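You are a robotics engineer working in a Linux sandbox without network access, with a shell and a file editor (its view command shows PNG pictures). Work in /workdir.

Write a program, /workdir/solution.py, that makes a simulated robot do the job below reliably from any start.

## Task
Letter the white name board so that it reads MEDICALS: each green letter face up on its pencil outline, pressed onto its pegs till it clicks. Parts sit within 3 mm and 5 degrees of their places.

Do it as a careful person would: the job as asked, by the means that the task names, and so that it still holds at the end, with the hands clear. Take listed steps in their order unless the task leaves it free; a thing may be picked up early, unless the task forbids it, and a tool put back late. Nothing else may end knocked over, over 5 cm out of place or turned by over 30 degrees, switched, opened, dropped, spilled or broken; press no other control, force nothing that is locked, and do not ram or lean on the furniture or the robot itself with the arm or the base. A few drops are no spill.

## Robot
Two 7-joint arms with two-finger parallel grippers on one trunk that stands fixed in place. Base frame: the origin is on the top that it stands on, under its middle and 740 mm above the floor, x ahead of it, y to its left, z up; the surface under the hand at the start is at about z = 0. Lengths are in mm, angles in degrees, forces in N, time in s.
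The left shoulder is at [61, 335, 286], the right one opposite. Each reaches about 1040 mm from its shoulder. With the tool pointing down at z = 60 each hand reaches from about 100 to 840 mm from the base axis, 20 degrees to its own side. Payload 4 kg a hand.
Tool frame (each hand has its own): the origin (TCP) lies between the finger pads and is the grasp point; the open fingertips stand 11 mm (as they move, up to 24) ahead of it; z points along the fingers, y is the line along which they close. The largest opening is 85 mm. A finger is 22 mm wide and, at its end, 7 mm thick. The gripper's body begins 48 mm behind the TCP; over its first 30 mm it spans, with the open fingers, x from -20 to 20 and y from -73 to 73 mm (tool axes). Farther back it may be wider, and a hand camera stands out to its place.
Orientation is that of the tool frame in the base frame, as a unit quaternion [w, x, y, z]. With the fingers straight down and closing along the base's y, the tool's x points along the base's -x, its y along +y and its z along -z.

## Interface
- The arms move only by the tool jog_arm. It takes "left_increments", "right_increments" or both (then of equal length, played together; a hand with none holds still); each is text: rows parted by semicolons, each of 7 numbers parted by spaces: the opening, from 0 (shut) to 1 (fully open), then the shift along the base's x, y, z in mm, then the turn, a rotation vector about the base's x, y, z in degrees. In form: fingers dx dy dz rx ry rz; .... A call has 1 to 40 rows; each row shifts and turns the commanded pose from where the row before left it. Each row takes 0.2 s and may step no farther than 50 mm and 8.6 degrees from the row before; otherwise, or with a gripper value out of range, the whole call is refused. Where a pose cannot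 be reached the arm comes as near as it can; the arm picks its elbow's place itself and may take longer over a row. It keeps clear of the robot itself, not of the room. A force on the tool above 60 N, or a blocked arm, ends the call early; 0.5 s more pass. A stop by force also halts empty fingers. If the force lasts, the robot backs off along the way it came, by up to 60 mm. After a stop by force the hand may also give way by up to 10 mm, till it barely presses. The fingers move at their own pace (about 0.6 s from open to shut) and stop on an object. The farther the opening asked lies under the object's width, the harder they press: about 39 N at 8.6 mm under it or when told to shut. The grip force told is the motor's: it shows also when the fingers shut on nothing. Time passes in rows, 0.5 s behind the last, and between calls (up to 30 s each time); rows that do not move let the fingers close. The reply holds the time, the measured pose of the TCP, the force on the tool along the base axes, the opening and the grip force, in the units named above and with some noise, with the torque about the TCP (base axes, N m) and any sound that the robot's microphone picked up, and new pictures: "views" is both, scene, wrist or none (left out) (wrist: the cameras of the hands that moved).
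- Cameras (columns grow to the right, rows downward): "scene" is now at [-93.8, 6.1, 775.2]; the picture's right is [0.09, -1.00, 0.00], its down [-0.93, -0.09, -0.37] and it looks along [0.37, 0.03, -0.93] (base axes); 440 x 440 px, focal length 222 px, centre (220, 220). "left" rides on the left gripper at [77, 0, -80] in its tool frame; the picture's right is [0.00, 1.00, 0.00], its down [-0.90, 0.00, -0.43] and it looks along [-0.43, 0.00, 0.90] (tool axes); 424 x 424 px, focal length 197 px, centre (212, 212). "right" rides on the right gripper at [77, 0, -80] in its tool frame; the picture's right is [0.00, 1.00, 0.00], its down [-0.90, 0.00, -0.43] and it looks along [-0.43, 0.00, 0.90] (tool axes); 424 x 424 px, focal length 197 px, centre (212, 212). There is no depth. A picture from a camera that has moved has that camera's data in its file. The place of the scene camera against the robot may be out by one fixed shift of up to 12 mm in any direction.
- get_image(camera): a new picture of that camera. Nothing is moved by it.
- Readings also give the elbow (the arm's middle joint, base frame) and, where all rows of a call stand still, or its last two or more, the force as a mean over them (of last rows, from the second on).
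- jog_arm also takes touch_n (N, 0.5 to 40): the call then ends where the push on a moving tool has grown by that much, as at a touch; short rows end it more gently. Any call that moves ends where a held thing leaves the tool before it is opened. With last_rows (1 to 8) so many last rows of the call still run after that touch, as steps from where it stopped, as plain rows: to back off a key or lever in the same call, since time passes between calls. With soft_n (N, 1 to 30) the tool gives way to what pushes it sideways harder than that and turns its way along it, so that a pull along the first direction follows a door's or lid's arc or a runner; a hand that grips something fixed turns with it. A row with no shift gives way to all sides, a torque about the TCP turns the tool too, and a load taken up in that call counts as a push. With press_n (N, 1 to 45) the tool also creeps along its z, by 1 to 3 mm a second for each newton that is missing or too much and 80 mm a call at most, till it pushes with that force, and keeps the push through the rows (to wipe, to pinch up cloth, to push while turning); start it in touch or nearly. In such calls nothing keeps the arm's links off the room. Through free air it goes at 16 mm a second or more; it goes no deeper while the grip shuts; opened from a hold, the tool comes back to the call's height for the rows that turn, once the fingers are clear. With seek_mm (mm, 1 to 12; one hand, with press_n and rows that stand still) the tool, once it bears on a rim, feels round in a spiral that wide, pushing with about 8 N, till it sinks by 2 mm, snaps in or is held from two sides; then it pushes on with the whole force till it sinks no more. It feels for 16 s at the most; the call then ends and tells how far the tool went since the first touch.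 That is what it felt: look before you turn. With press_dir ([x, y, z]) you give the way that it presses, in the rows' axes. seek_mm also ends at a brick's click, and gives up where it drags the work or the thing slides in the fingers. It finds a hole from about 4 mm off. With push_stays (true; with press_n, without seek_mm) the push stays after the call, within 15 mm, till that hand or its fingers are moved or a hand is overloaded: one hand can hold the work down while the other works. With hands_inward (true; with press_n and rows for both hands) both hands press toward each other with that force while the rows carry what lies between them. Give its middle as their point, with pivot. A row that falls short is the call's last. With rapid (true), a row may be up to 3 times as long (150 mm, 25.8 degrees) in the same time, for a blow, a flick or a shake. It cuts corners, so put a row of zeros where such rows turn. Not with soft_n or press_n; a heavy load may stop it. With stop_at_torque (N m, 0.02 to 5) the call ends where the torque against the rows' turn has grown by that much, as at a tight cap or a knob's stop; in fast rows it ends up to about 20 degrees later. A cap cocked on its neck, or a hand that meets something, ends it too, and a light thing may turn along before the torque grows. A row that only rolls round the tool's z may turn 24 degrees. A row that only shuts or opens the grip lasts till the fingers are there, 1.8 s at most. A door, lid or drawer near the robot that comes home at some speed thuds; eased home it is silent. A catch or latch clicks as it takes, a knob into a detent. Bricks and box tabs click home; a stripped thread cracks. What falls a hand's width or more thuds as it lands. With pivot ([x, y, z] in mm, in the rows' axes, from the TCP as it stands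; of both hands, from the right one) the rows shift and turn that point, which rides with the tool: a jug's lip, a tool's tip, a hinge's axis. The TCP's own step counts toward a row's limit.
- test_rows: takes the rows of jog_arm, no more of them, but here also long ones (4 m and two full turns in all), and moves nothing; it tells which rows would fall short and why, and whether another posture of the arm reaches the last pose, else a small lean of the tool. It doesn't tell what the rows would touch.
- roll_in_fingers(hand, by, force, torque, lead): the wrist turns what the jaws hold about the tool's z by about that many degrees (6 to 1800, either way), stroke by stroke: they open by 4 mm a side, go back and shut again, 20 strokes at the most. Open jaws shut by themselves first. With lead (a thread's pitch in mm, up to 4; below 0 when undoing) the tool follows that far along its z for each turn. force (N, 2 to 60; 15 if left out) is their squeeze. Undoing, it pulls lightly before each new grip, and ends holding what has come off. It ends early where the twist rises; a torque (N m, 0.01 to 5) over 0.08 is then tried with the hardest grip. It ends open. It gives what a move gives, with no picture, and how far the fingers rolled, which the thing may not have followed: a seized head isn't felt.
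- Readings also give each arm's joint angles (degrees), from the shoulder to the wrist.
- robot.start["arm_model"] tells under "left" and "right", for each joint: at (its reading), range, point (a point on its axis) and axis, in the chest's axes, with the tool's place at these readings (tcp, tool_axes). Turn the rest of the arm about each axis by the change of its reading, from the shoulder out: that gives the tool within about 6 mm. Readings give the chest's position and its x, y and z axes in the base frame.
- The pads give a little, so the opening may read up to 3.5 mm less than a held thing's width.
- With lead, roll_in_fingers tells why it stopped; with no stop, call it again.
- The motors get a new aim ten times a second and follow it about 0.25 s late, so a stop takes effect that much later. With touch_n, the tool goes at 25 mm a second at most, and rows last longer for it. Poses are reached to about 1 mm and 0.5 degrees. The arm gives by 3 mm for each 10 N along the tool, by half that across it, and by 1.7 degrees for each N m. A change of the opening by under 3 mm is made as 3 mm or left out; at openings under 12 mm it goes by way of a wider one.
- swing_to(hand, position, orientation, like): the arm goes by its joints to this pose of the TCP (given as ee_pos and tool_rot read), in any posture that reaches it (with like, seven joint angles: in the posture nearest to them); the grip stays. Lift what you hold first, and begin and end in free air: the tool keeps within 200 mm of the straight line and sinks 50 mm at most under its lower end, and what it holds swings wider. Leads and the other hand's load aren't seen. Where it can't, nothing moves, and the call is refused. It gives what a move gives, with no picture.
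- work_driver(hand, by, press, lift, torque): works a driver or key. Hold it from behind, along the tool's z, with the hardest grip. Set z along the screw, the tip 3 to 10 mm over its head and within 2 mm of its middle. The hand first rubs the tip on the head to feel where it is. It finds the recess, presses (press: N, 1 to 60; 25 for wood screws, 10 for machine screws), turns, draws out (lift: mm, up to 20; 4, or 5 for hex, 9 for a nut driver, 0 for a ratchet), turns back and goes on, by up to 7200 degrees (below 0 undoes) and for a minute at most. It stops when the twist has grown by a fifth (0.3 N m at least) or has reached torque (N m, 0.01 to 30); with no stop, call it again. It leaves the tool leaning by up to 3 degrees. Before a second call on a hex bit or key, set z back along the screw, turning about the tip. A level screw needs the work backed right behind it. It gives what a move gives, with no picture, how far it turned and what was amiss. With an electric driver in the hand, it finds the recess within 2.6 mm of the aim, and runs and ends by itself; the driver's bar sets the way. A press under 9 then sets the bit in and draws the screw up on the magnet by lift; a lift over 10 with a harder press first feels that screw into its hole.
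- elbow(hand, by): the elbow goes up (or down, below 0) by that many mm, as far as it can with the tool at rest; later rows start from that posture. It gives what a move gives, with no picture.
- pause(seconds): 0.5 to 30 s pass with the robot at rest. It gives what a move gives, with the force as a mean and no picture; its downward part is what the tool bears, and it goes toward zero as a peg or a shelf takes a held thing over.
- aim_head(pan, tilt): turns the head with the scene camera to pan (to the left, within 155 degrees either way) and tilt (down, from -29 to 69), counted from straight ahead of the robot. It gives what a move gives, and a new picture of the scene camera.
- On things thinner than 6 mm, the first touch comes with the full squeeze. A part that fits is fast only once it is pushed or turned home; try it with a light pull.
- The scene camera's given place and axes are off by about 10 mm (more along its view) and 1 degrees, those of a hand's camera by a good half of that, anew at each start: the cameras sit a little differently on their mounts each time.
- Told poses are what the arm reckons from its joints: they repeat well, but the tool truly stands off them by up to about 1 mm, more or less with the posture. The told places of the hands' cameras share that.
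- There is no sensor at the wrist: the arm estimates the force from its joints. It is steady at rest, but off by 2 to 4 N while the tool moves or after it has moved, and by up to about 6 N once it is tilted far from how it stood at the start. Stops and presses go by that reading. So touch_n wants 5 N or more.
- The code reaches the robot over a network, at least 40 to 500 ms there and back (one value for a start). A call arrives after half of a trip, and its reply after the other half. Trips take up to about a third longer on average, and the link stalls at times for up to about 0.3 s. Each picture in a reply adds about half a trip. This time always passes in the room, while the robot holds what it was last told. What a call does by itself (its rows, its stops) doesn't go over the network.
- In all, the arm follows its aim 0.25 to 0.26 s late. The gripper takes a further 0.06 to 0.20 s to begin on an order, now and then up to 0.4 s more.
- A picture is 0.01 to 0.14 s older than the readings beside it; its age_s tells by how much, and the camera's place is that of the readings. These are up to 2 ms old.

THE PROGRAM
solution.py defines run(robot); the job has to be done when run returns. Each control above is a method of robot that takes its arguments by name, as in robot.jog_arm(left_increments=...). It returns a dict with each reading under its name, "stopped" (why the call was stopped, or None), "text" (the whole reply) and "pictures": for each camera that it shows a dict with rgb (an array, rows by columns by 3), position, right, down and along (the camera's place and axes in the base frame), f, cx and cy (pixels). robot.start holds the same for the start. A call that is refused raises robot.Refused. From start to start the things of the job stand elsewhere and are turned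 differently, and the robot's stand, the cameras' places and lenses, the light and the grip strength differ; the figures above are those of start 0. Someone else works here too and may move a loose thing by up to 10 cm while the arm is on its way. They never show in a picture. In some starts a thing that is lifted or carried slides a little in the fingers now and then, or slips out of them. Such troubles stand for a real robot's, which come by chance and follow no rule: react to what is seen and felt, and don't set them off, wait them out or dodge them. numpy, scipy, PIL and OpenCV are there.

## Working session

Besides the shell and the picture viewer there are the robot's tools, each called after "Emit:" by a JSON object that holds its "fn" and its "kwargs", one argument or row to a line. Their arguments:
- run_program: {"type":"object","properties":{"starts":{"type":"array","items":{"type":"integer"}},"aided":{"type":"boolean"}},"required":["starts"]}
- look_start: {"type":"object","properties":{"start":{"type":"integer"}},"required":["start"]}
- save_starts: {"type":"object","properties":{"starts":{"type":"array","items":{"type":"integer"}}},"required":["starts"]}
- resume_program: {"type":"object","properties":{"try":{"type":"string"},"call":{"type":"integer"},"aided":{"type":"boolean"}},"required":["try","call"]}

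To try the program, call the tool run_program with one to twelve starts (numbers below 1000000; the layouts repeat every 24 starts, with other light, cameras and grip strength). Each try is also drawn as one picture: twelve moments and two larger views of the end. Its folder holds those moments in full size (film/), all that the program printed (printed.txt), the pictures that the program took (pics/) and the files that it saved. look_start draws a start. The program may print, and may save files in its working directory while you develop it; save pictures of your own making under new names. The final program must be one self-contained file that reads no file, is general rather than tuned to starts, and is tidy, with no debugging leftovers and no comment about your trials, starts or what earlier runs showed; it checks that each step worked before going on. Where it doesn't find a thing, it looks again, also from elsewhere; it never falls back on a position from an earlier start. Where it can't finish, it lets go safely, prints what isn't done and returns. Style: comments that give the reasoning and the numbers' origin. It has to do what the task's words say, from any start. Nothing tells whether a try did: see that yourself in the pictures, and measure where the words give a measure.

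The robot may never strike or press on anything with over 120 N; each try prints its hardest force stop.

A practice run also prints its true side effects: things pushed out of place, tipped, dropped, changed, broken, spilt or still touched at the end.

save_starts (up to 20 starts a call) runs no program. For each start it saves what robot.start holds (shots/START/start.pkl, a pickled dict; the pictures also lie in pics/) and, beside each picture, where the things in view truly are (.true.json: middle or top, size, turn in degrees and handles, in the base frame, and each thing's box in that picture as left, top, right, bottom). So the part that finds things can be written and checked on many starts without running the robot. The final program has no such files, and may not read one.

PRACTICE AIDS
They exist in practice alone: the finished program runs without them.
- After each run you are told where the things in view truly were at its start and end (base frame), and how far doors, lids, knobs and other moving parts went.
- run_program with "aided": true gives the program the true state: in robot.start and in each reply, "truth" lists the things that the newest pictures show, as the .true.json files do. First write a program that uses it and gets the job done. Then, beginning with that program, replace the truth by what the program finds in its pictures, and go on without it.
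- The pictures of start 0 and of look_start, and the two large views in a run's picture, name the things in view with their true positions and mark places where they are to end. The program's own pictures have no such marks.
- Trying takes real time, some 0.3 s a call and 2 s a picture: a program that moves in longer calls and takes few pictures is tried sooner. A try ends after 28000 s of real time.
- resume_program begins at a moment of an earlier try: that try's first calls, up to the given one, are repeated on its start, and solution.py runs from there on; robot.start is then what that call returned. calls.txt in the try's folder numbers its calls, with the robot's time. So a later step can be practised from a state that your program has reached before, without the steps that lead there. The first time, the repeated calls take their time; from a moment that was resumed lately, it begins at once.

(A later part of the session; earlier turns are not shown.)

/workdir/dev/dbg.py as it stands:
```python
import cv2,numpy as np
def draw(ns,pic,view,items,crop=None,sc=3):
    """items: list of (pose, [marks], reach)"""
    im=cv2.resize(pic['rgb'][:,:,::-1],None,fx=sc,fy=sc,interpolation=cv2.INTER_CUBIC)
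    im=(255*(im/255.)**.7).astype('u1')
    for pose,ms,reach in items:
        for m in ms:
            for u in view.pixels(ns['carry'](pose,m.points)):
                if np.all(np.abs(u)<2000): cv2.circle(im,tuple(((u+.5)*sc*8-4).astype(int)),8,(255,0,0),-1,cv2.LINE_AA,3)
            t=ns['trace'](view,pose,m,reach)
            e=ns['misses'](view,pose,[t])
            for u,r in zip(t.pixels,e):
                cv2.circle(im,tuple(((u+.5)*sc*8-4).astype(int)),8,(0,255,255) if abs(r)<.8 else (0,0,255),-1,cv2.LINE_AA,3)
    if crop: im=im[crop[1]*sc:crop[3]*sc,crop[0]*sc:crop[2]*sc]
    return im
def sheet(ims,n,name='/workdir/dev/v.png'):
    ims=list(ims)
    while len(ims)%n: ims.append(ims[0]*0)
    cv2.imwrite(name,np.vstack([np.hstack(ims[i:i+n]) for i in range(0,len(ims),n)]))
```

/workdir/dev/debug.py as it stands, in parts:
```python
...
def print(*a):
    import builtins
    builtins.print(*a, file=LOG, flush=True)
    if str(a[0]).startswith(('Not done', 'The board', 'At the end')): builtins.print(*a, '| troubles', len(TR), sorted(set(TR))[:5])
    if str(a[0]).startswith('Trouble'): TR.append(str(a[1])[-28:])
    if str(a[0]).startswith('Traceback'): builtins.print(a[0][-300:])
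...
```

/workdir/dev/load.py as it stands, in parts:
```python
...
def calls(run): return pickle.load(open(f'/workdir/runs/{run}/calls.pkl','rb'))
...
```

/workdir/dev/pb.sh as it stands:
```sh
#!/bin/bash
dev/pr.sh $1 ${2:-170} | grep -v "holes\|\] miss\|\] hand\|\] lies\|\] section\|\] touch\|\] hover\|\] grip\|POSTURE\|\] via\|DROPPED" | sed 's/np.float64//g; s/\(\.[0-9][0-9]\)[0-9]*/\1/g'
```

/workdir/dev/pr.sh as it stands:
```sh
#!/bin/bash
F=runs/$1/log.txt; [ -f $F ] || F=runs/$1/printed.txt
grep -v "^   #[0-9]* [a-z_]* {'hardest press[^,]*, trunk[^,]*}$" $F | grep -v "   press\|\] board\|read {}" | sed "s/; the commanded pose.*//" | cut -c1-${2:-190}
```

Emit:
{"fn": "run_program", "kwargs": {
  "starts": [37,51,73,110,115,118],
  "aided": true
}}

```text
start 37: the program ran to its end; ended at 1220 s after 544 calls; force stops 0; side effects: none; picture: runs/027_start37/film.png
truly, at the start (base frame, mm): name board middle [166.0, 24.0, 13.0], turned 98.0 degrees; letter m middle [283.0, 404.0, 8.0], turned 158.0 degrees; letter e middle [269.0, -289.0, 8.0], turned 128.0 degrees; letter d middle [472.0, 183.0, 8.0], turned 50.0 degrees; letter i middle [400.0, -164.0, 7.0], turned -87.0 degrees; letter c middle [421.0, -245.0, 8.0], turned 90.0 degrees; letter a middle [350.0, 125.0, 8.0], turned -162.0 degrees; letter l middle [390.0, 229.0, 8.0], turned 163.0 degrees; letter s middle [171.0, 316.0, 8.0], turned 22.0 degrees; insulating tape middle [610.0, -140.0, 10.0], turned 90.0 degrees; cross screwdriver middle [298.0, -355.0, 15.0], turned -180.0 degrees; name slat middle [418.0, -490.0, 6.0], turned -90.0 degrees; spring clamp middle [620.0, 231.0, 12.0], turned -110.0 degrees; steel parts dish middle [590.0, 30.0, 21.0],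 turned 90.0 degrees; hours slat middle [356.0, -500.0, 6.0], turned -90.0 degrees; leaflet middle [582.0, -580.0, 133.0], turned -90.0 degrees
truly, at the end (base frame, mm): name board middle [165.0, 24.0, 13.0], turned 98.0 degrees; letter m middle [210.0, -141.0, 26.0], turned 98.0 degrees; letter e middle [201.0, -83.0, 26.0], turned 98.0 degrees; letter d middle [194.0, -31.0, 26.0], turned 99.0 degrees; letter i middle [261.0, -6.0, 7.0], turned 16.0 degrees; letter c middle [182.0, 50.0, 26.0], turned 98.0 degrees; letter a middle [174.0, 103.0, 26.0], turned 98.0 degrees; letter l middle [166.0, 154.0, 26.0], turned 98.0 degrees; letter s middle [159.0, 200.0, 26.0], turned -82.0 degrees
Not done: I | troubles 14 ["didn't get where it was sent", 'e right hand lost its letter', 'he left hand lost its letter']

start 51: the program ran to its end; ended at 714 s after 350 calls; force stops 0; side effects: none; picture: runs/027_start51/film.png
truly, at the start (base frame, mm): name board middle [274.0, -15.0, 13.0], turned -84.0 degrees; letter m middle [415.0, 202.0, 8.0], turned -174.0 degrees; letter e middle [465.0, -206.0, 8.0], turned -166.0 degrees; letter d middle [510.0, -101.0, 8.0], turned 77.0 degrees; letter i middle [574.0, -185.0, 7.0], turned 26.0 degrees; letter c middle [436.0, -327.0, 8.0], turned 115.0 degrees; letter a middle [462.0, 25.0, 8.0], turned -127.0 degrees; letter l middle [261.0, 310.0, 8.0], turned -6.0 degrees; letter s middle [439.0, 281.0, 8.0], turned 22.0 degrees; spring clamp middle [670.0, 181.0, 12.0], turned -110.0 degrees; insulating tape middle [660.0, -190.0, 10.0], turned 90.0 degrees; steel parts dish middle [640.0, -20.0, 21.0], turned 90.0 degrees; cross screwdriver middle [348.0, -405.0, 15.0], turned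 -180.0 degrees; duct tape middle [640.0, 380.0, 24.0], turned 90.0 degrees; name slat middle [468.0, -540.0, 6.0], turned -90.0 degrees; hours slat middle [406.0, -550.0, 6.0], turned -90.0 degrees
truly, at the end (base frame, mm): name board middle [275.0, -16.0, 13.0], turned -84.0 degrees; letter m middle [238.0, 150.0, 26.0], turned -84.0 degrees; letter e middle [244.0, 93.0, 26.0], turned -84.0 degrees; letter d middle [249.0, 40.0, 26.0], turned -84.0 degrees; letter i middle [254.0, -1.0, 26.0], turned 96.0 degrees; letter c middle [258.0, -41.0, 26.0], turned -84.0 degrees; letter a middle [263.0, -94.0, 26.0], turned -84.0 degrees; letter l middle [268.0, -146.0, 26.0], turned -84.0 degrees; letter s middle [273.0, -192.0, 26.0], turned -84.0 degrees
The board reads MEDICALS. | troubles 5 ['e right hand lost its letter', 'he left hand lost its letter']

start 73: the program ran to its end; ended at 629 s after 317 calls; force stops 0; side effects: none; picture: runs/027_start73/film.png
truly, at the start (base frame, mm): name board middle [269.0, 60.0, 13.0], turned 83.0 degrees; letter m middle [503.0, 211.0, 8.0], turned 151.0 degrees; letter e middle [421.0, 13.0, 8.0], turned -88.0 degrees; letter d middle [552.0, 322.0, 8.0], turned -45.0 degrees; letter i middle [449.0, -178.0, 7.0], turned -23.0 degrees; letter c middle [519.0, -190.0, 8.0], turned 9.0 degrees; letter a middle [499.0, 104.0, 8.0], turned 130.0 degrees; letter l middle [335.0, 377.0, 8.0], turned 116.0 degrees; letter s middle [442.0, 385.0, 8.0], turned -108.0 degrees; spring clamp middle [670.0, 281.0, 12.0], turned -110.0 degrees; steel parts dish middle [640.0, 80.0, 21.0], turned 90.0 degrees; cross screwdriver middle [348.0, -305.0, 15.0], turned -180.0 degrees; duct tape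 middle [640.0, 480.0, 24.0], turned 90.0 degrees; insulating tape middle [660.0, -90.0, 10.0], turned 90.0 degrees
truly, at the end (base frame, mm): name board middle [272.0, 71.0, 13.0], turned 83.0 degrees; letter m middle [270.0, -99.0, 26.0], turned 83.0 degrees; letter e middle [278.0, -42.0, 26.0], turned 83.0 degrees; letter d middle [284.0, 11.0, 26.0], turned 83.0 degrees; letter i middle [289.0, 52.0, 26.0], turned -97.0 degrees; letter c middle [294.0, 92.0, 26.0], turned 83.0 degrees; letter a middle [301.0, 145.0, 26.0], turned 83.0 degrees; letter l middle [307.0, 196.0, 26.0], turned 82.0 degrees; letter s middle [313.0, 242.0, 26.0], turned 83.0 degrees
The board reads MEDICALS. | troubles 5 ["didn't get where it was sent", 'he left hand lost its letter']

start 110: the program ran to its end; ended at 564 s after 280 calls; force stops 0; side effects: none; picture: runs/027_start110/film.png
truly, at the start (base frame, mm): name board middle [269.0, -48.0, 13.0], turned -87.0 degrees; letter m middle [421.0, 28.0, 8.0], turned -128.0 degrees; letter e middle [506.0, -153.0, 8.0], turned -89.0 degrees; letter d middle [536.0, 204.0, 8.0], turned -130.0 degrees; letter i middle [435.0, -166.0, 7.0], turned 15.0 degrees; letter c middle [469.0, -287.0, 8.0], turned 113.0 degrees; letter a middle [507.0, -74.0, 8.0], turned 166.0 degrees; letter l middle [399.0, 230.0, 8.0], turned -65.0 degrees; letter s middle [432.0, 115.0, 8.0], turned -2.0 degrees; cross screwdriver middle [348.0, -405.0, 15.0], turned -180.0 degrees; insulating tape middle [660.0, -190.0, 10.0], turned 90.0 degrees; steel parts dish middle [640.0, -20.0, 21.0], turned 90.0 degrees; spring clamp middle [670.0, 181.0, 12.0], turned -110.0 degrees; name slat middle [468.0, -540.0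, 6.0], turned -90.0 degrees; hours slat middle [406.0, -550.0, 6.0], turned -90.0 degrees
truly, at the end (base frame, mm): name board middle [270.0, -48.0, 13.0], turned -87.0 degrees; letter m middle [242.0, 120.0, 26.0], turned -87.0 degrees; letter e middle [245.0, 62.0, 26.0], turned -87.0 degrees; letter d middle [248.0, 9.0, 26.0], turned -87.0 degrees; letter i middle [249.0, -32.0, 26.0], turned 93.0 degrees; letter c middle [251.0, -72.0, 26.0], turned -87.0 degrees; letter a middle [254.0, -125.0, 26.0], turned -88.0 degrees; letter l middle [256.0, -177.0, 26.0], turned -87.0 degrees; letter s middle [258.0, -223.0, 26.0], turned -87.0 degrees
The board reads MEDICALS. | troubles 4 ['e right hand lost its letter', 'he left hand lost its letter', "ingers didn't close on the A"]

start 115: the program ran to its end; ended at 470 s after 233 calls; force stops 0; side effects: none; picture: runs/027_start115/film.png
truly, at the start (base frame, mm): name board middle [179.0, 25.0, 13.0], turned -90.0 degrees; letter m middle [322.0, 78.0, 8.0], turned -85.0 degrees; letter e middle [343.0, -145.0, 8.0], turned 11.0 degrees; letter d middle [259.0, 345.0, 8.0], turned 31.0 degrees; letter i middle [407.0, 27.0, 7.0], turned -32.0 degrees; letter c middle [336.0, -242.0, 8.0], turned -109.0 degrees; letter a middle [368.0, -51.0, 8.0], turned -84.0 degrees; letter l middle [333.0, 278.0, 8.0], turned 176.0 degrees; letter s middle [430.0, 163.0, 8.0], turned -161.0 degrees; insulating tape middle [560.0, -140.0, 10.0], turned 90.0 degrees; spring clamp middle [570.0, 231.0, 12.0], turned -110.0 degrees; steel parts dish middle [540.0, 30.0, 21.0], turned 90.0 degrees; duct tape middle [540.0, 430.0, 24.0], turned 90.0 degrees; cross screwdriver middle [248.0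, -355.0, 15.0], turned -180.0 degrees; name slat middle [368.0, -490.0, 6.0], turned -90.0 degrees
truly, at the end (base frame, mm): name board middle [179.0, 25.0, 13.0], turned -90.0 degrees; letter m middle [159.0, 194.0, 26.0], turned -90.0 degrees; letter e middle [159.0, 136.0, 26.0], turned -90.0 degrees; letter d middle [159.0, 83.0, 26.0], turned -90.0 degrees; letter i middle [159.0, 42.0, 26.0], turned 90.0 degrees; letter c middle [159.0, 2.0, 26.0], turned -90.0 degrees; letter a middle [159.0, -52.0, 26.0], turned -90.0 degrees; letter l middle [159.0, -104.0, 26.0], turned -90.0 degrees; letter s middle [160.0, -150.0, 26.0], turned 90.0 degrees
The board reads MEDICALS. | troubles 1 ["ingers didn't close on the A"]

start 118: the program ran to its end; ended at 754 s after 324 calls; force stops 0; side effects: none; picture: runs/027_start118/film.png
truly, at the start (base frame, mm): name board middle [255.0, -87.0, 13.0], turned 102.0 degrees; letter m middle [514.0, 48.0, 8.0], turned -159.0 degrees; letter e middle [597.0, -274.0, 8.0], turned -162.0 degrees; letter d middle [381.0, 351.0, 8.0], turned -58.0 degrees; letter i middle [474.0, -85.0, 7.0], turned -159.0 degrees; letter c middle [448.0, -326.0, 8.0], turned 104.0 degrees; letter a middle [487.0, -206.0, 8.0], turned 88.0 degrees; letter l middle [297.0, 242.0, 8.0], turned 15.0 degrees; letter s middle [493.0, 190.0, 8.0], turned -113.0 degrees; cross screwdriver middle [348.0, -405.0, 15.0], turned -180.0 degrees; insulating tape middle [660.0, -190.0, 10.0], turned 90.0 degrees; name slat middle [468.0, -540.0, 6.0], turned -90.0 degrees; steel parts dish middle [640.0, -20.0, 21.0], turned 90.0 degrees; spring clamp middle [670.0, 181.0, 12.0], turned -110.0 degrees; hours slat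 middle [406.0, -550.0, 6.0], turned -90.0 degrees; leaflet middle [632.0, -630.0, 133.0], turned -90.0 degrees
truly, at the end (base frame, mm): name board middle [255.0, -86.0, 13.0], turned 102.0 degrees; letter m middle [311.0, -247.0, 26.0], turned 102.0 degrees; letter e middle [298.0, -191.0, 26.0], turned 102.0 degrees; letter d middle [287.0, -139.0, 26.0], turned 102.0 degrees; letter i middle [278.0, -98.0, 26.0], turned -78.0 degrees; letter c middle [269.0, -59.0, 26.0], turned 102.0 degrees; letter a middle [258.0, -7.0, 26.0], turned 102.0 degrees; letter l middle [247.0, 44.0, 26.0], turned 102.0 degrees; letter s middle [237.0, 89.0, 26.0], turned 103.0 degrees
The board reads MEDICALS. | troubles 6 ['e right hand lost its letter', 'he left hand lost its letter']
```

```bash
cd /workdir; dev/pb.sh 027_start37 200 | grep -v "press \|\] board\|BOARD" | tail -90; echo; dev/pb.sh 027_start73 200 | grep -v "press \|\] board" | grep -B6 -A6 "where it was sent"
```

```text
   #200 jog_arm {'heard': 'snap'}
[204 t474] PLAN S right 5.43 Grip(x=0, y=0, heading=0, width=54, pressing=0) True tilt 0
[207 t482] read {'S': ([170.3, 315.2, 0.0], 0)}
   DROP at [325.6, 223.9, 95.4]
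Trouble: the right hand lost its letter
[215 t503] read {'S': ([320.5, 230.0, 0.0], 0)}
[215 t503] PLAN S left 3.49 Grip(x=0, y=0, heading=0, width=54, pressing=0) True tilt -20
[219 t512] read {'S': ([319.9, 229.0, 0.0], 0)}
   #229 jog_arm {'stopped': 'stopped in row 2 (left hand): it sank and bears again, or is held from two sides
[229 t536] seek S [ 0.97  0.45  0.98 -0.    0.09  0.08] 3.8 t: 535.5
   #232 jog_arm {'heard': 'snap'}
[236 t545] PLAN I left 26.01 Grip(x=0, y=0, heading=270, width=16.0, pressing=inf) False tilt 0
[239 t551] read {'I': ([244.9, -9.1, 6.2], 90)}
[239 t551] PLAN I left 22.22 Grip(x=0, y=0, heading=0, width=54, pressing=inf) False tilt 60
[242 t557] read {'I': ([245.3, -27.1, 6.2], 90)}
[242 t557] PLAN I right 28.4 Grip(x=0, y=0, heading=270, width=16.0, pressing=inf) False tilt 0
[249 t575] read {'I': ([252.9, -19.8, 6.2], 90)}
[249 t575] PLAN I right 21.94 Grip(x=0, y=0, heading=0, width=54, pressing=inf) False tilt 60
[252 t580] read {'I': ([245.3, -28.7, 6.2], 90)}
[252 t580] PLAN I right 26.76 Grip(x=0, y=0, heading=90, width=16.0, pressing=inf) False tilt 0
[258 t598] read {'I': ([252.5, -19.9, 6.2], 90)}
[258 t598] PLAN I right 26.17 Grip(x=0, y=0, heading=90, width=16.0, pressing=inf) False tilt 0
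[264 t615] read {'I': ([252.0, -20.3, 6.2], 90)}
[264 t615] PLAN I right 26.5 Grip(x=0, y=0, heading=270, width=16.0, pressing=inf) False tilt 0
[267 t622] read {'I': ([241.1, -5.7, 6.2], 90)}
[267 t622] PLAN I right 22.48 Grip(x=0, y=0, heading=0, width=54, pressing=inf) False tilt 60
[273 t633] read {'I': ([253.5, -21.4, 6.2], 90)}
[273 t633] PLAN I right 26.84 Grip(x=0, y=0, heading=270, width=16.0, pressing=inf) False tilt 0
[279 t651] read {'I': ([252.1, -20.1, 6.2], 90)}
[279 t651] PLAN I right 26.87 Grip(x=0, y=0, heading=90, width=16.0, pressing=inf) False tilt 0
Trouble: the right hand didn't get where it was sent
[287 t673] read {'I': ([254.6, -11.7, 6.2], 90)}
[287 t673] PLAN I right 20.0 Grip(x=0, y=0, heading=0, width=54, pressing=inf) False tilt 60
[290 t678] read {'I': ([252.1, -11.0, 6.2], 90)}
Trouble: the right hand didn't get where it was sent
[295 t689] read {'I': ([253.8, -10.8, 6.2], 90)}
[295 t689] PLAN I left 20.67 Grip(x=0, y=0, heading=0, width=54, pressing=inf) False tilt 60
[299 t698] read {'I': ([252.3, -11.1, 6.2], 90)}
Trouble: the left hand didn't get where it was sent
[304 t709] read {'I': ([266.4, -1.0, 6.2], 90)}
[304 t709] PLAN I left 24.8 Grip(x=0, y=0, heading=0, width=54, pressing=inf) False tilt 60
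[307 t715] read {'I': ([267.6, -1.5, 6.2], 90)}
Trouble: the left hand didn't get where it was sent
[312 t726] read {'I': ([265.8, -1.1, 6.2], 90)}
[312 t726] PLAN I left 26.0 Grip(x=0, y=0, heading=90, width=16.0, pressing=inf) False tilt 0
[315 t730] read {'I': ([266.6, -2.0, 6.2], 90)}
Trouble: the left hand didn't get where it was sent
[320 t739] read {'I': ([266.3, -1.8, 6.2], 90)}
[320 t739] PLAN I left 26.08 Grip(x=0, y=0, heading=0, width=54, pressing=inf) False tilt 90
[323 t747] read {'I': ([254.1, -9.8, 6.2], 90)}
[323 t747] PLAN I left 23.76 Grip(x=0, y=0, heading=0, width=54, pressing=inf) False tilt 60
[326 t756] read {'I': ([252.3, -11.1, 6.2], 90)}
Trouble: the left hand didn't get where it was sent
[331 t768] read {'I': ([265.9, -1.3, 6.2], 90)}
[331 t768] PLAN I left 26.16 Grip(x=0, y=0, heading=180, width=54, pressing=inf) False tilt -90
[334 t776] read {'I': ([265.6, -1.8, 6.2], 90)}
Trouble: the left hand didn't get where it was sent
[339 t789] read {'I': ([266.0, -1.6, 6.2], 90)}
[339 t789] PLAN I right 26.6 Grip(x=0, y=0, heading=180, width=54, pressing=inf) False tilt -90
[343 t799] read {'I': ([266.3, -1.4, 6.2], 90)}
Trouble: the right hand didn't get where it was sent
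[348 t809] read {'I': ([253.8, -11.0, 6.2], 90)}
[363 t840] leads [[618.0, -123.0], [265.0, 10.0], [209.0, -578.0], [186.0, -125.0], [164.0, 23.0], [142.0, 171.0]]
[365 t846] read {'I': ([254.2, -11.5, 6.2], 90)}
[370 t856] read {'I': ([252.8, -11.0, 6.2], 90)}
[382 t882] leads [[618.0, -123.0], [264.0, 11.0], [231.0, -576.0], [203.0, -539.0], [184.0, -125.0], [163.0, 24.0], [142.0, 172.0]]
[386 t891] read {'I': ([254.8, -11.4, 6.2], 90)}
[388 t894] read {'I': ([254.3, -10.6, 6.2], 90)}
[390 t900] read {'I': ([199.0, -546.2, 6.2], 90)}
[393 t908] read {'I': ([253.2, -10.1, 6.2], 90)}
[408 t940] leads [[618.0, -124.0], [264.0, 11.0], [231.0, -576.0], [205.0, -538.0], [186.0, -125.0], [164.0, 23.0], [142.0, 171.0]]
[416 t956] read {'I': ([254.5, -11.6, 6.2], 90)}
[430 t989] leads [[618.0, -123.0], [265.0, 11.0], [232.0, -575.0], [204.0, -537.0], [187.0, -126.0], [164.0, 23.0], [142.0, 171.0]]
[434 t998] read {'I': ([253.0, -10.2, 6.2], 90)}
[450 t1035] leads [[619.0, -123.0], [265.0, 10.0], [231.0, -576.0], [204.0, -537.0], [187.0, -125.0], [164.0, 23.0], [142.0, 171.0]]
[452 t1040] read {'I': ([254.3, -10.7, 6.2], 90)}
[457 t1050] read {'I': ([253.4, -10.9, 6.2], 90)}
[460 t1058] read {'I': ([199.0, -545.8, 6.2], 90)}
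[463 t1066] read {'I': ([253.7, -10.9, 6.2], 90)}
[478 t1097] leads [[619.0, -123.0], [265.0, 9.0], [209.0, -578.0], [203.0, -538.0], [187.0, -126.0], [164.0, 23.0], [142.0, 171.0]]
[480 t1103] read {'I': ([253.9, -11.4, 6.2], 90)}
[500 t1145] leads [[618.0, -123.0], [265.0, 10.0], [232.0, -576.0], [203.0, -538.0], [184.0, -125.0], [163.0, 23.0], [141.0, 172.0]]
[502 t1150] read {'I': ([253.9, -10.8, 6.2], 90)}
[506 t1156] read {'I': ([254.3, -10.6, 6.2], 90)}
[509 t1164] read {'I': ([198.9, -546.3, 6.2], 90)}
[511 t1171] read {'I': ([253.5, -10.0, 6.2], 90)}
[514 t1179] read {'I': ([199.8, -545.7, 6.2], 90)}
[517 t1187] read {'I': ([253.8, -10.1, 6.2], 90)}
[532 t1219] leads [[618.0, -123.0], [264.0, 9.0], [209.0, -580.0], [203.0, -538.0], [187.0, -125.0], [164.0, 23.0], [142.0, 171.0]]
Not done: I

[13 t42] read {'I': ([440.9, -173.0, 6.2], 90), 'E': ([420.6, 14.2, 0.0], 0)}
[13 t42] PLAN A left 0.05 Grip(x=-9, y=0, heading=180, width=54, pressing=0) True tilt 0
[16 t47] read {'A': ([498.3, 105.3, 0.0], 0)}
   #29 jog_arm {'heard': 'snap'}
[33 t76] PLAN M left 0.33 Grip(x=0, y=0, heading=270, width=52, pressing=0) True tilt 0
[36 t85] read {'M': ([502.7, 210.7, 0.0], 0)}
Trouble: the left hand didn't get where it was sent
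   #43 jog_arm {'stopped': 'stopped in row 4 (left hand): the held thing left the tool
[47 t109] BOARD [ 1.22 12.18 -0.22  0.14  0.1   0.04]
[47 t109] read {'I': ([441.3, -174.2, 6.2], 90)}
[52 t125] face touch M [-0.09 -0.25  0.48 -0.01 -0.1  -0.02] 0.0
   #63 jog_arm {'stopped': 'stopped in row 4 (left hand): the held thing left the tool
[73 t161] face touch M [ 0.12 -0.04  0.25  0.01  0.02  0.04] 0.0
```

```bash
cd /workdir; dev/pr.sh 027_start73 260 | grep -A40 "\[33 t76\] PLAN"; cat dev/pics2.py; python3 dev/pics2.py 027_start37:239 027_start37:242 027_start37:249 027_start37:290 027_start37:307 027_start37:390
```

```text
[33 t76] PLAN M left 0.33 Grip(x=0, y=0, heading=270, width=52, pressing=0) True tilt 0
[36 t85] holes M -0.1
[36 t85] holes D -0.01
[36 t85] read {'M': ([502.7, 210.7, 0.0], 0)}
[36 t85] hover M [-0.16 -0.17  0.    0.    0.   -0.05]
[38 t92] grip M 52.1 52
[41 t97] hand M 0.92 0.82 1.00 [-0.    0.74  0.   -0.   -0.   -0.  ]
[41 t97] miss M [  0.75  -1.16 -44.67   0.08  -0.08  -0.22]
Trouble: the left hand didn't get where it was sent
   #43 jog_arm {'stopped': 'stopped in row 4 (left hand): the held thing left the tool
[47 t109] BOARD [ 1.22 12.18 -0.22  0.14  0.1   0.04]
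[47 t109] lies M 0.91 [ 0.33 -0.2   0.34  0.    0.01  0.18]
[47 t109] lies E 0.0 [0. 0. 0. 0. 0. 0.]
[47 t109] lies D 0.1 [-5.43  0.71  0.01 -0.   -0.   -0.08]
[47 t109] lies I 0.0 [0. 0. 0. 0. 0. 0.]
[47 t109] lies C 0.02 [-0.23 -0.09 -0.05  0.    0.   -0.01]
[47 t109] lies L 0.0 [0. 0. 0. 0. 0. 0.]
[47 t109] lies S 0.0 [0. 0. 0. 0. 0. 0.]
[47 t109] section -3.0
[47 t109] holes I 0.2
[47 t109] holes E -0.0
[47 t109] read {'I': ([441.3, -174.2, 6.2], 90)}
[52 t125] face touch M [-0.09 -0.25  0.48 -0.01 -0.1  -0.02] 0.0
   #63 jog_arm {'stopped': 'stopped in row 4 (left hand): the held thing left the tool
[68 t151] lies M 0.97 [ 0.19 -0.04  0.02 -0.   -0.    0.02]
[73 t161] face touch M [ 0.12 -0.04  0.25  0.01  0.02  0.04] 0.0
   #79 jog_arm {'stopped': 'stopped in row 1 (left hand): the held thing left the tool
   #86 jog_arm {'stopped': 'stopped in row 3 (left hand): the held thing left the tool
[89 t184] lies M 0.96 [-0.03  0.    0.24  0.   -0.02 -0.07]
[94 t193] face touch M [ 0.18 -0.01  0.64  0.23 -0.05 -0.08] -0.4
   #106 jog_arm {'stopped': 'stopped in row 5 (left hand): the held thing left the tool
[109 t216] lies M 0.94 [ 0.02 -0.01  0.2   0.    0.01 -0.04]
[109 t216] PLAN E left 0.7 Grip(x=-2, y=0, heading=180, width=54, pressing=0) True tilt 0
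[112 t232] section -1.23
[112 t232] holes I 0.16
[112 t232] holes E -0.0
[112 t232] read {'E': ([421.1, 13.2, 0.0], 0)}
[112 t232] hover E [ 0.55 -0.99  0.    0.    0.   -0.03]
[114 t238] grip E 53.9 54
   DROP at [317.8, -58.6, 95.3]
   #116 swing_to {'stopped': 'DROPPED: the held thing left the tool'}
import sys,pickle,cv2,numpy as np
sys.path.insert(0,'/workdir/dev')
from dbg import sheet
ims=[];cache={}
for a in sys.argv[1:]:
    run,i=a.split(':'); i=int(i)
    if run not in cache: cache[run]=pickle.load(open('runs/'+run+'/calls.pkl','rb'))
    for cam,pic in cache[run][i][2]['pictures'].items():
        im=cv2.resize(pic['rgb'][:,:,::-1],(600,600),interpolation=cv2.INTER_CUBIC)
        cv2.putText(im,f'{a} {cam}',(5,20),0,.6,(0,255,255),2); ims.append(im)
sheet(ims,min(len(ims),3 if len(ims)!=4 else 2))
```

View /workdir/dev/v.png

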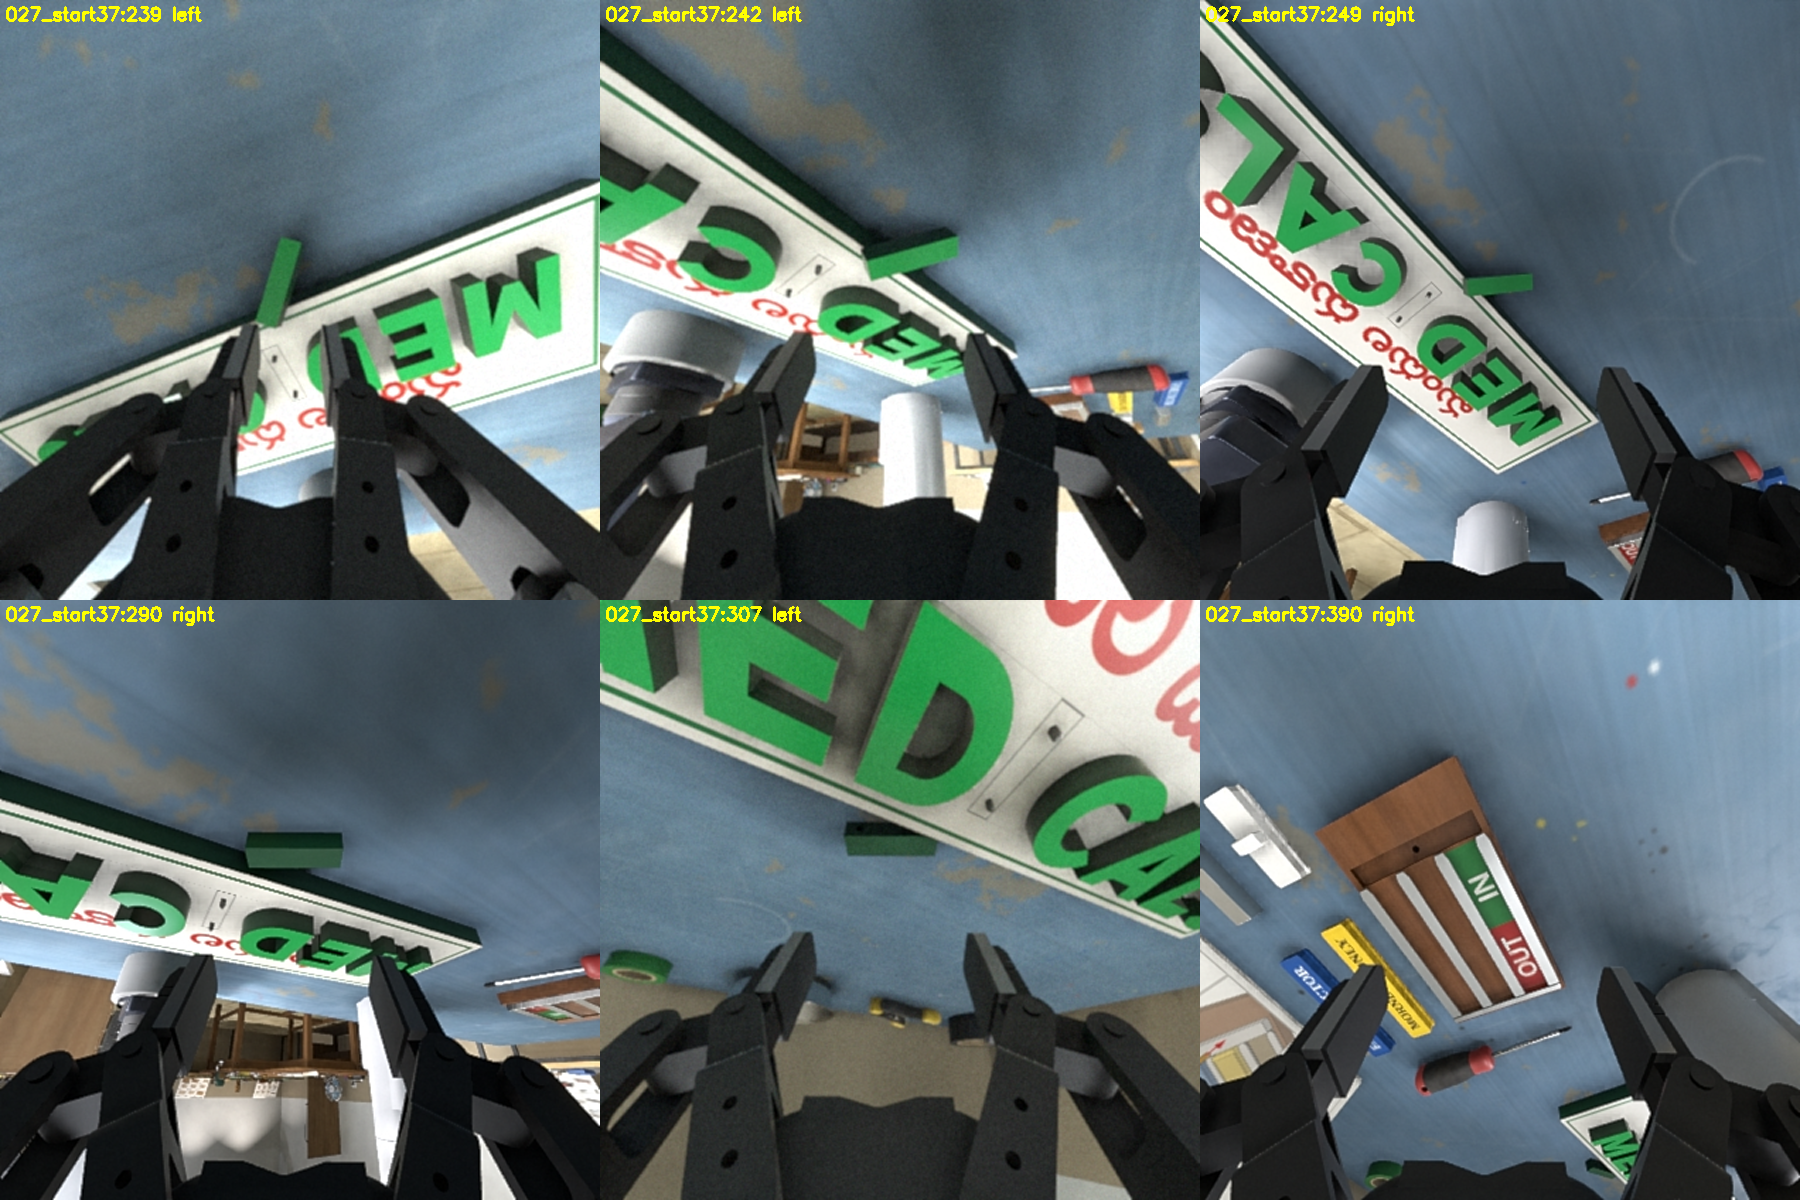

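```bash
cd /workdir; python3 - <<'E'
import pickle,numpy as np
c=pickle.load(open('/workdir/runs/027_start73/calls.pkl','rb'))
for k in list(range(38,47))+list(range(50,68))+list(range(92,108)):
    n,kw,r=c[k]
    T={t['name']:t for t in r.get('truth') or []}
    print(k,n,str(kw.get('left_increments',''))[:50],{a:b for a,b in kw.items() if a.endswith('_n')},r.get('left_ee_pos'),r.get('left_contact_force'),r.get('left_grip_width'),r.get('left_finger_force'),str(r.get('stopped'))[:70],r.get('heard'),[(T[x]['centre'],T[x]['yaw']) for x in ('letter m','name board') if x in T])
E
python3 dev/pics2.py 027_start73:41 027_start73:47
```

```text
38 jog_arm 0.000 0.000 0.000 0.000 0.000 0.000 0.000;0.000 0. {} [503.2, 210.7, 23.7] [-0.1, 0.1, -0.2] 52.1 27.9 None None [([503.0, 210.0, 8.0], 151.0), ([269.0, 60.0, 13.0], 83.0)]
39 jog_arm 0.000 0.105 0.007 14.257 -0.043 0.028 0.008;0.000  {} [503.9, 210.6, 95.7] [0.8, -1.6, -2.1] 52.1 27.8 None None [([504.0, 210.0, 80.0], 151.0), ([269.0, 60.0, 13.0], 83.0)]
40 swing_to  {} [266.2, -108.9, 96.0] [0.9, -1.7, -2.3] 52.1 27.8 None None [([266.0, -109.0, 80.0], 83.0), ([269.0, 60.0, 13.0], 83.0)]
41 get_image  {} None None None None None None [([266.0, -109.0, 80.0], 83.0), ([269.0, 60.0, 13.0], 83.0)]
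42 jog_arm 0.000 0.001 -0.118 -4.932 0.007 -0.022 -0.008;0.00 {'touch_n': 8} [267.7, -115.7, 59.8] [0.0, -7.8, 7.6] 33.2 11.9 stopped in row 10 (left hand): the force on the tool changed by as muc None [([268.0, -108.0, 30.0], 84.0), ([269.0, 61.0, 13.0], 83.0)]
43 jog_arm 0.000 0.000 0.000 0.000 0.000 0.000 0.000;0.000 0. {} [266.1, -111.9, 58.0] [-0.2, -1.3, 0.0] 0.0 22.3 stopped in row 4 (left hand): the held thing left the tool; the comman snap [([269.0, -99.0, 26.0], 83.0), ([270.0, 71.0, 13.0], 83.0)]
44 jog_arm 0.000 0.000 0.000 12.333 0.000 0.000 0.000;0.000 0 {} [266.4, -112.0, 94.9] [0.6, -0.8, -1.3] 0.0 22.4 None None [([269.0, -99.0, 26.0], 83.0), ([270.0, 71.0, 13.0], 83.0)]
45 swing_to  {} [278.8, -139.5, 155.8] [0.2, 0.5, -1.6] 0.0 22.8 None None [([269.0, -99.0, 26.0], 83.0), ([270.0, 71.0, 13.0], 83.0)]
46 jog_arm 1.000 0.000 0.000 0.000 0.000 0.000 0.000;1.000 0. {} [278.8, -139.4, 155.3] [0.4, 0.5, -1.8] 85.0 0.1 None None [([269.0, -99.0, 26.0], 83.0), ([270.0, 71.0, 13.0], 83.0)]
50 get_image  {} None None None None None None [([269.0, -99.0, 26.0], 83.0), ([270.0, 71.0, 13.0], 83.0)]
51 jog_arm 0.412 0.141 -0.116 -4.649 0.029 0.011 0.011;0.412  {'touch_n': 8} [269.1, -97.9, 65.2] [-0.1, -1.3, -1.5] 35.3 0.0 None None [([269.0, -99.0, 26.0], 83.0), ([270.0, 71.0, 13.0], 83.0)]
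52 jog_arm 0.412 0.000 0.000 -1.000 -0.000 0.000 0.000;0.412  {'touch_n': 6} [269.5, -98.3, 57.2] [0.4, -0.7, 0.0] 35.3 0.1 stopped in row 12 (left hand): the force on the tool changed by as muc None [([269.0, -99.0, 26.0], 83.0), ([270.0, 71.0, 13.0], 83.0)]
53 jog_arm 0.412 0.000 0.000 -1.000 0.000 0.000 0.000;0.412 0 {} [269.5, -98.7, 57.1] [0.0, -0.1, 3.5] 35.3 0.0 None None [([269.0, -99.0, 26.0], 83.0), ([270.0, 71.0, 13.0], 83.0)]
54 jog_arm 0.412 0.000 0.000 -1.000 0.000 0.000 0.000;0.412 0 {} [269.4, -98.7, 56.9] [-0.7, 1.0, 7.5] 35.7 1.3 None None [([269.0, -99.0, 26.0], 83.0), ([270.0, 71.0, 13.0], 83.0)]
55 jog_arm 0.412 0.000 0.000 -1.000 0.000 0.000 0.000;0.412 0 {} [269.1, -100.5, 56.8] [-1.6, -1.0, 10.1] 36.0 0.7 None None [([269.0, -99.0, 26.0], 83.0), ([270.0, 71.0, 13.0], 83.0)]
56 jog_arm 0.412 0.000 0.000 -1.000 0.000 0.000 0.000;0.412 0 {} [269.4, -100.6, 57.4] [-3.2, 2.0, 14.5] 31.1 4.0 None None [([269.0, -99.0, 26.0], 83.0), ([270.0, 71.0, 13.0], 83.0)]
57 jog_arm 0.412 0.000 0.000 -1.000 0.000 0.000 0.000;0.412 0 {} [269.5, -100.6, 57.0] [-3.0, 0.9, 16.5] 35.3 2.2 None None [([269.0, -99.0, 26.0], 83.0), ([270.0, 71.0, 13.0], 83.0)]
58 jog_arm 0.412 0.000 0.000 -1.000 0.000 0.000 0.000;0.412 0 {} [269.5, -100.8, 56.9] [-3.8, 1.6, 20.2] 35.3 3.4 None None [([269.0, -99.0, 26.0], 83.0), ([271.0, 71.0, 13.0], 83.0)]
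59 jog_arm 0.412 0.000 0.000 -1.000 0.000 0.000 0.000;0.412 0 {} [269.5, -101.4, 57.2] [-3.5, 3.8, 24.0] 32.5 4.4 None None [([269.0, -99.0, 26.0], 83.0), ([271.0, 71.0, 13.0], 83.0)]
60 jog_arm 0.412 0.000 0.000 -1.000 0.000 0.000 0.000;0.412 0 {} [269.6, -101.7, 56.8] [-4.3, 3.5, 28.6] 34.6 4.2 None None [([269.0, -99.0, 26.0], 83.0), ([271.0, 71.0, 13.0], 83.0)]
61 jog_arm 0.412 0.000 0.000 -1.000 0.000 0.000 0.000;0.412 0 {} [269.7, -102.5, 57.5] [-4.8, 3.4, 34.8] 28.3 7.9 None None [([269.0, -99.0, 26.0], 83.0), ([271.0, 71.0, 13.0], 83.0)]
62 jog_arm 0.412 0.000 0.000 -1.000 0.000 0.000 0.000;0.412 0 {} [269.8, -102.3, 56.5] [-5.3, 4.0, 35.8] 35.3 7.0 None None [([269.0, -99.0, 26.0], 83.0), ([271.0, 71.0, 13.0], 83.0)]
63 jog_arm 0.412 0.000 0.000 -1.000 0.000 0.000 0.000;0.412 0 {} [270.1, -102.5, 57.4] [0.6, 0.3, 0.4] 30.4 0.3 stopped in row 4 (left hand): the held thing left the tool; the comman None [([269.0, -99.0, 26.0], 83.0), ([271.0, 71.0, 13.0], 83.0)]
64 jog_arm 0.412 0.000 0.000 -1.000 0.000 0.000 0.000;0.412 0 {} [270.1, -104.1, 57.1] [-0.2, 0.6, 7.4] 35.3 0.3 None None [([269.0, -99.0, 26.0], 83.0), ([271.0, 71.0, 13.0], 83.0)]
65 jog_arm 0.412 0.000 -1.600 1.700 -0.114 0.007 0.000;0.412  {} [269.9, -104.9, 57.1] [-0.4, 1.4, 4.3] 35.3 0.4 None None [([269.0, -99.0, 26.0], 83.0), ([271.0, 71.0, 13.0], 83.0)]
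66 jog_arm 0.412 -0.067 -0.267 12.633 0.076 -0.005 -0.000;0.4 {} [269.6, -105.5, 93.3] [0.6, -1.1, -1.2] 35.3 0.0 None None [([269.0, -99.0, 26.0], 83.0), ([271.0, 71.0, 13.0], 83.0)]
67 jog_arm 1.000 0.000 0.000 0.000 0.000 0.000 0.000;1.000 0. {} [269.3, -105.4, 92.8] [-0.4, -1.4, -0.3] 85.0 0.1 None None [([269.0, -99.0, 26.0], 83.0), ([271.0, 71.0, 13.0], 83.0)]
92 get_image  {} None None None None None None [([269.0, -99.0, 26.0], 83.0), ([271.0, 71.0, 13.0], 83.0)]
93 jog_arm 0.412 0.004 -0.029 -4.656 0.029 0.017 0.001;0.412  {'touch_n': 8} [270.0, -98.7, 63.9] [-0.4, -0.2, -1.7] 35.3 0.0 None None [([269.0, -99.0, 26.0], 83.0), ([271.0, 71.0, 13.0], 83.0)]
94 jog_arm 0.412 0.000 0.000 -1.000 0.000 0.000 0.000;0.412 0 {'touch_n': 6} [270.3, -98.8, 57.3] [-0.8, 0.8, -0.4] 35.3 0.0 stopped in row 12 (left hand): the force on the tool changed by as muc None [([269.0, -99.0, 26.0], 83.0), ([271.0, 71.0, 13.0], 83.0)]
95 jog_arm 0.412 0.000 0.000 -1.000 0.000 0.000 0.000;0.412 0 {} [270.3, -99.3, 57.1] [-1.2, 1.0, 2.1] 35.7 0.0 None None [([269.0, -99.0, 26.0], 83.0), ([271.0, 71.0, 13.0], 83.0)]
96 jog_arm 0.412 0.000 0.000 -1.000 0.000 0.000 0.000;0.412 0 {} [270.1, -99.8, 56.9] [-1.9, 2.4, 6.6] 36.0 1.2 None None [([269.0, -99.0, 26.0], 83.0), ([271.0, 71.0, 13.0], 83.0)]
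97 jog_arm 0.412 0.000 0.000 -1.000 0.000 0.000 0.000;0.412 0 {} [270.0, -101.4, 57.2] [-2.8, 0.3, 9.6] 35.7 0.9 None None [([270.0, -99.0, 26.0], 83.0), ([271.0, 71.0, 13.0], 83.0)]
98 jog_arm 0.412 0.000 0.000 -1.000 0.000 0.000 0.000;0.412 0 {} [270.0, -101.8, 57.1] [-3.3, 0.8, 13.3] 36.0 1.6 None None [([270.0, -99.0, 26.0], 83.0), ([271.0, 71.0, 13.0], 83.0)]
99 jog_arm 0.412 0.000 0.000 -1.000 0.000 0.000 0.000;0.412 0 {} [270.1, -101.9, 57.6] [-3.0, 1.0, 16.4] 31.8 2.2 None None [([270.0, -99.0, 26.0], 83.0), ([271.0, 71.0, 13.0], 83.0)]
100 jog_arm 0.412 0.000 0.000 -1.000 0.000 0.000 0.000;0.412 0 {} [270.2, -102.3, 57.3] [-3.5, 1.6, 20.4] 32.5 1.9 None None [([270.0, -99.0, 26.0], 83.0), ([271.0, 71.0, 13.0], 83.0)]
101 jog_arm 0.412 0.000 0.000 -1.000 0.000 0.000 0.000;0.412 0 {} [270.2, -102.7, 57.2] [-4.3, 2.9, 24.4] 32.9 3.5 None None [([270.0, -99.0, 26.0], 83.0), ([271.0, 71.0, 13.0], 83.0)]
102 jog_arm 0.412 0.000 0.000 -1.000 0.000 0.000 0.000;0.412 0 {} [270.2, -102.8, 57.2] [-4.3, 2.8, 28.1] 32.9 3.6 None None [([270.0, -99.0, 26.0], 83.0), ([271.0, 71.0, 13.0], 83.0)]
103 jog_arm 0.412 0.000 0.000 -1.000 0.000 0.000 0.000;0.412 0 {} [270.1, -102.9, 57.1] [-4.9, 3.6, 31.9] 33.2 5.4 None None [([270.0, -99.0, 26.0], 83.0), ([271.0, 71.0, 13.0], 83.0)]
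104 jog_arm 0.412 0.000 0.000 -1.000 0.000 0.000 0.000;0.412 0 {} [270.2, -103.2, 57.0] [-5.3, 4.7, 35.8] 33.6 6.8 None None [([270.0, -100.0, 26.0], 83.0), ([271.0, 71.0, 13.0], 83.0)]
105 jog_arm 0.412 0.000 0.000 -1.000 0.000 0.000 0.000;0.412 0 {} [270.4, -103.1, 54.5] [-5.8, 4.5, 39.3] 45.8 18.7 None None [([270.0, -100.0, 26.0], 83.0), ([271.0, 71.0, 13.0], 83.0)]
106 jog_arm 0.412 0.025 -1.075 4.800 -0.145 -0.019 0.000;0.412 {} [270.3, -104.5, 57.1] [-0.3, -0.9, 0.2] 35.7 0.2 stopped in row 5 (left hand): the held thing left the tool; the comman None [([270.0, -100.0, 26.0], 83.0), ([271.0, 71.0, 13.0], 83.0)]
107 jog_arm 0.412 0.000 0.000 12.633 0.000 0.000 0.000;0.412 0 {} [270.2, -104.6, 95.3] [0.8, -1.4, -0.9] 35.7 0.0 None None [([270.0, -100.0, 26.0], 83.0), ([271.0, 71.0, 13.0], 83.0)]
```

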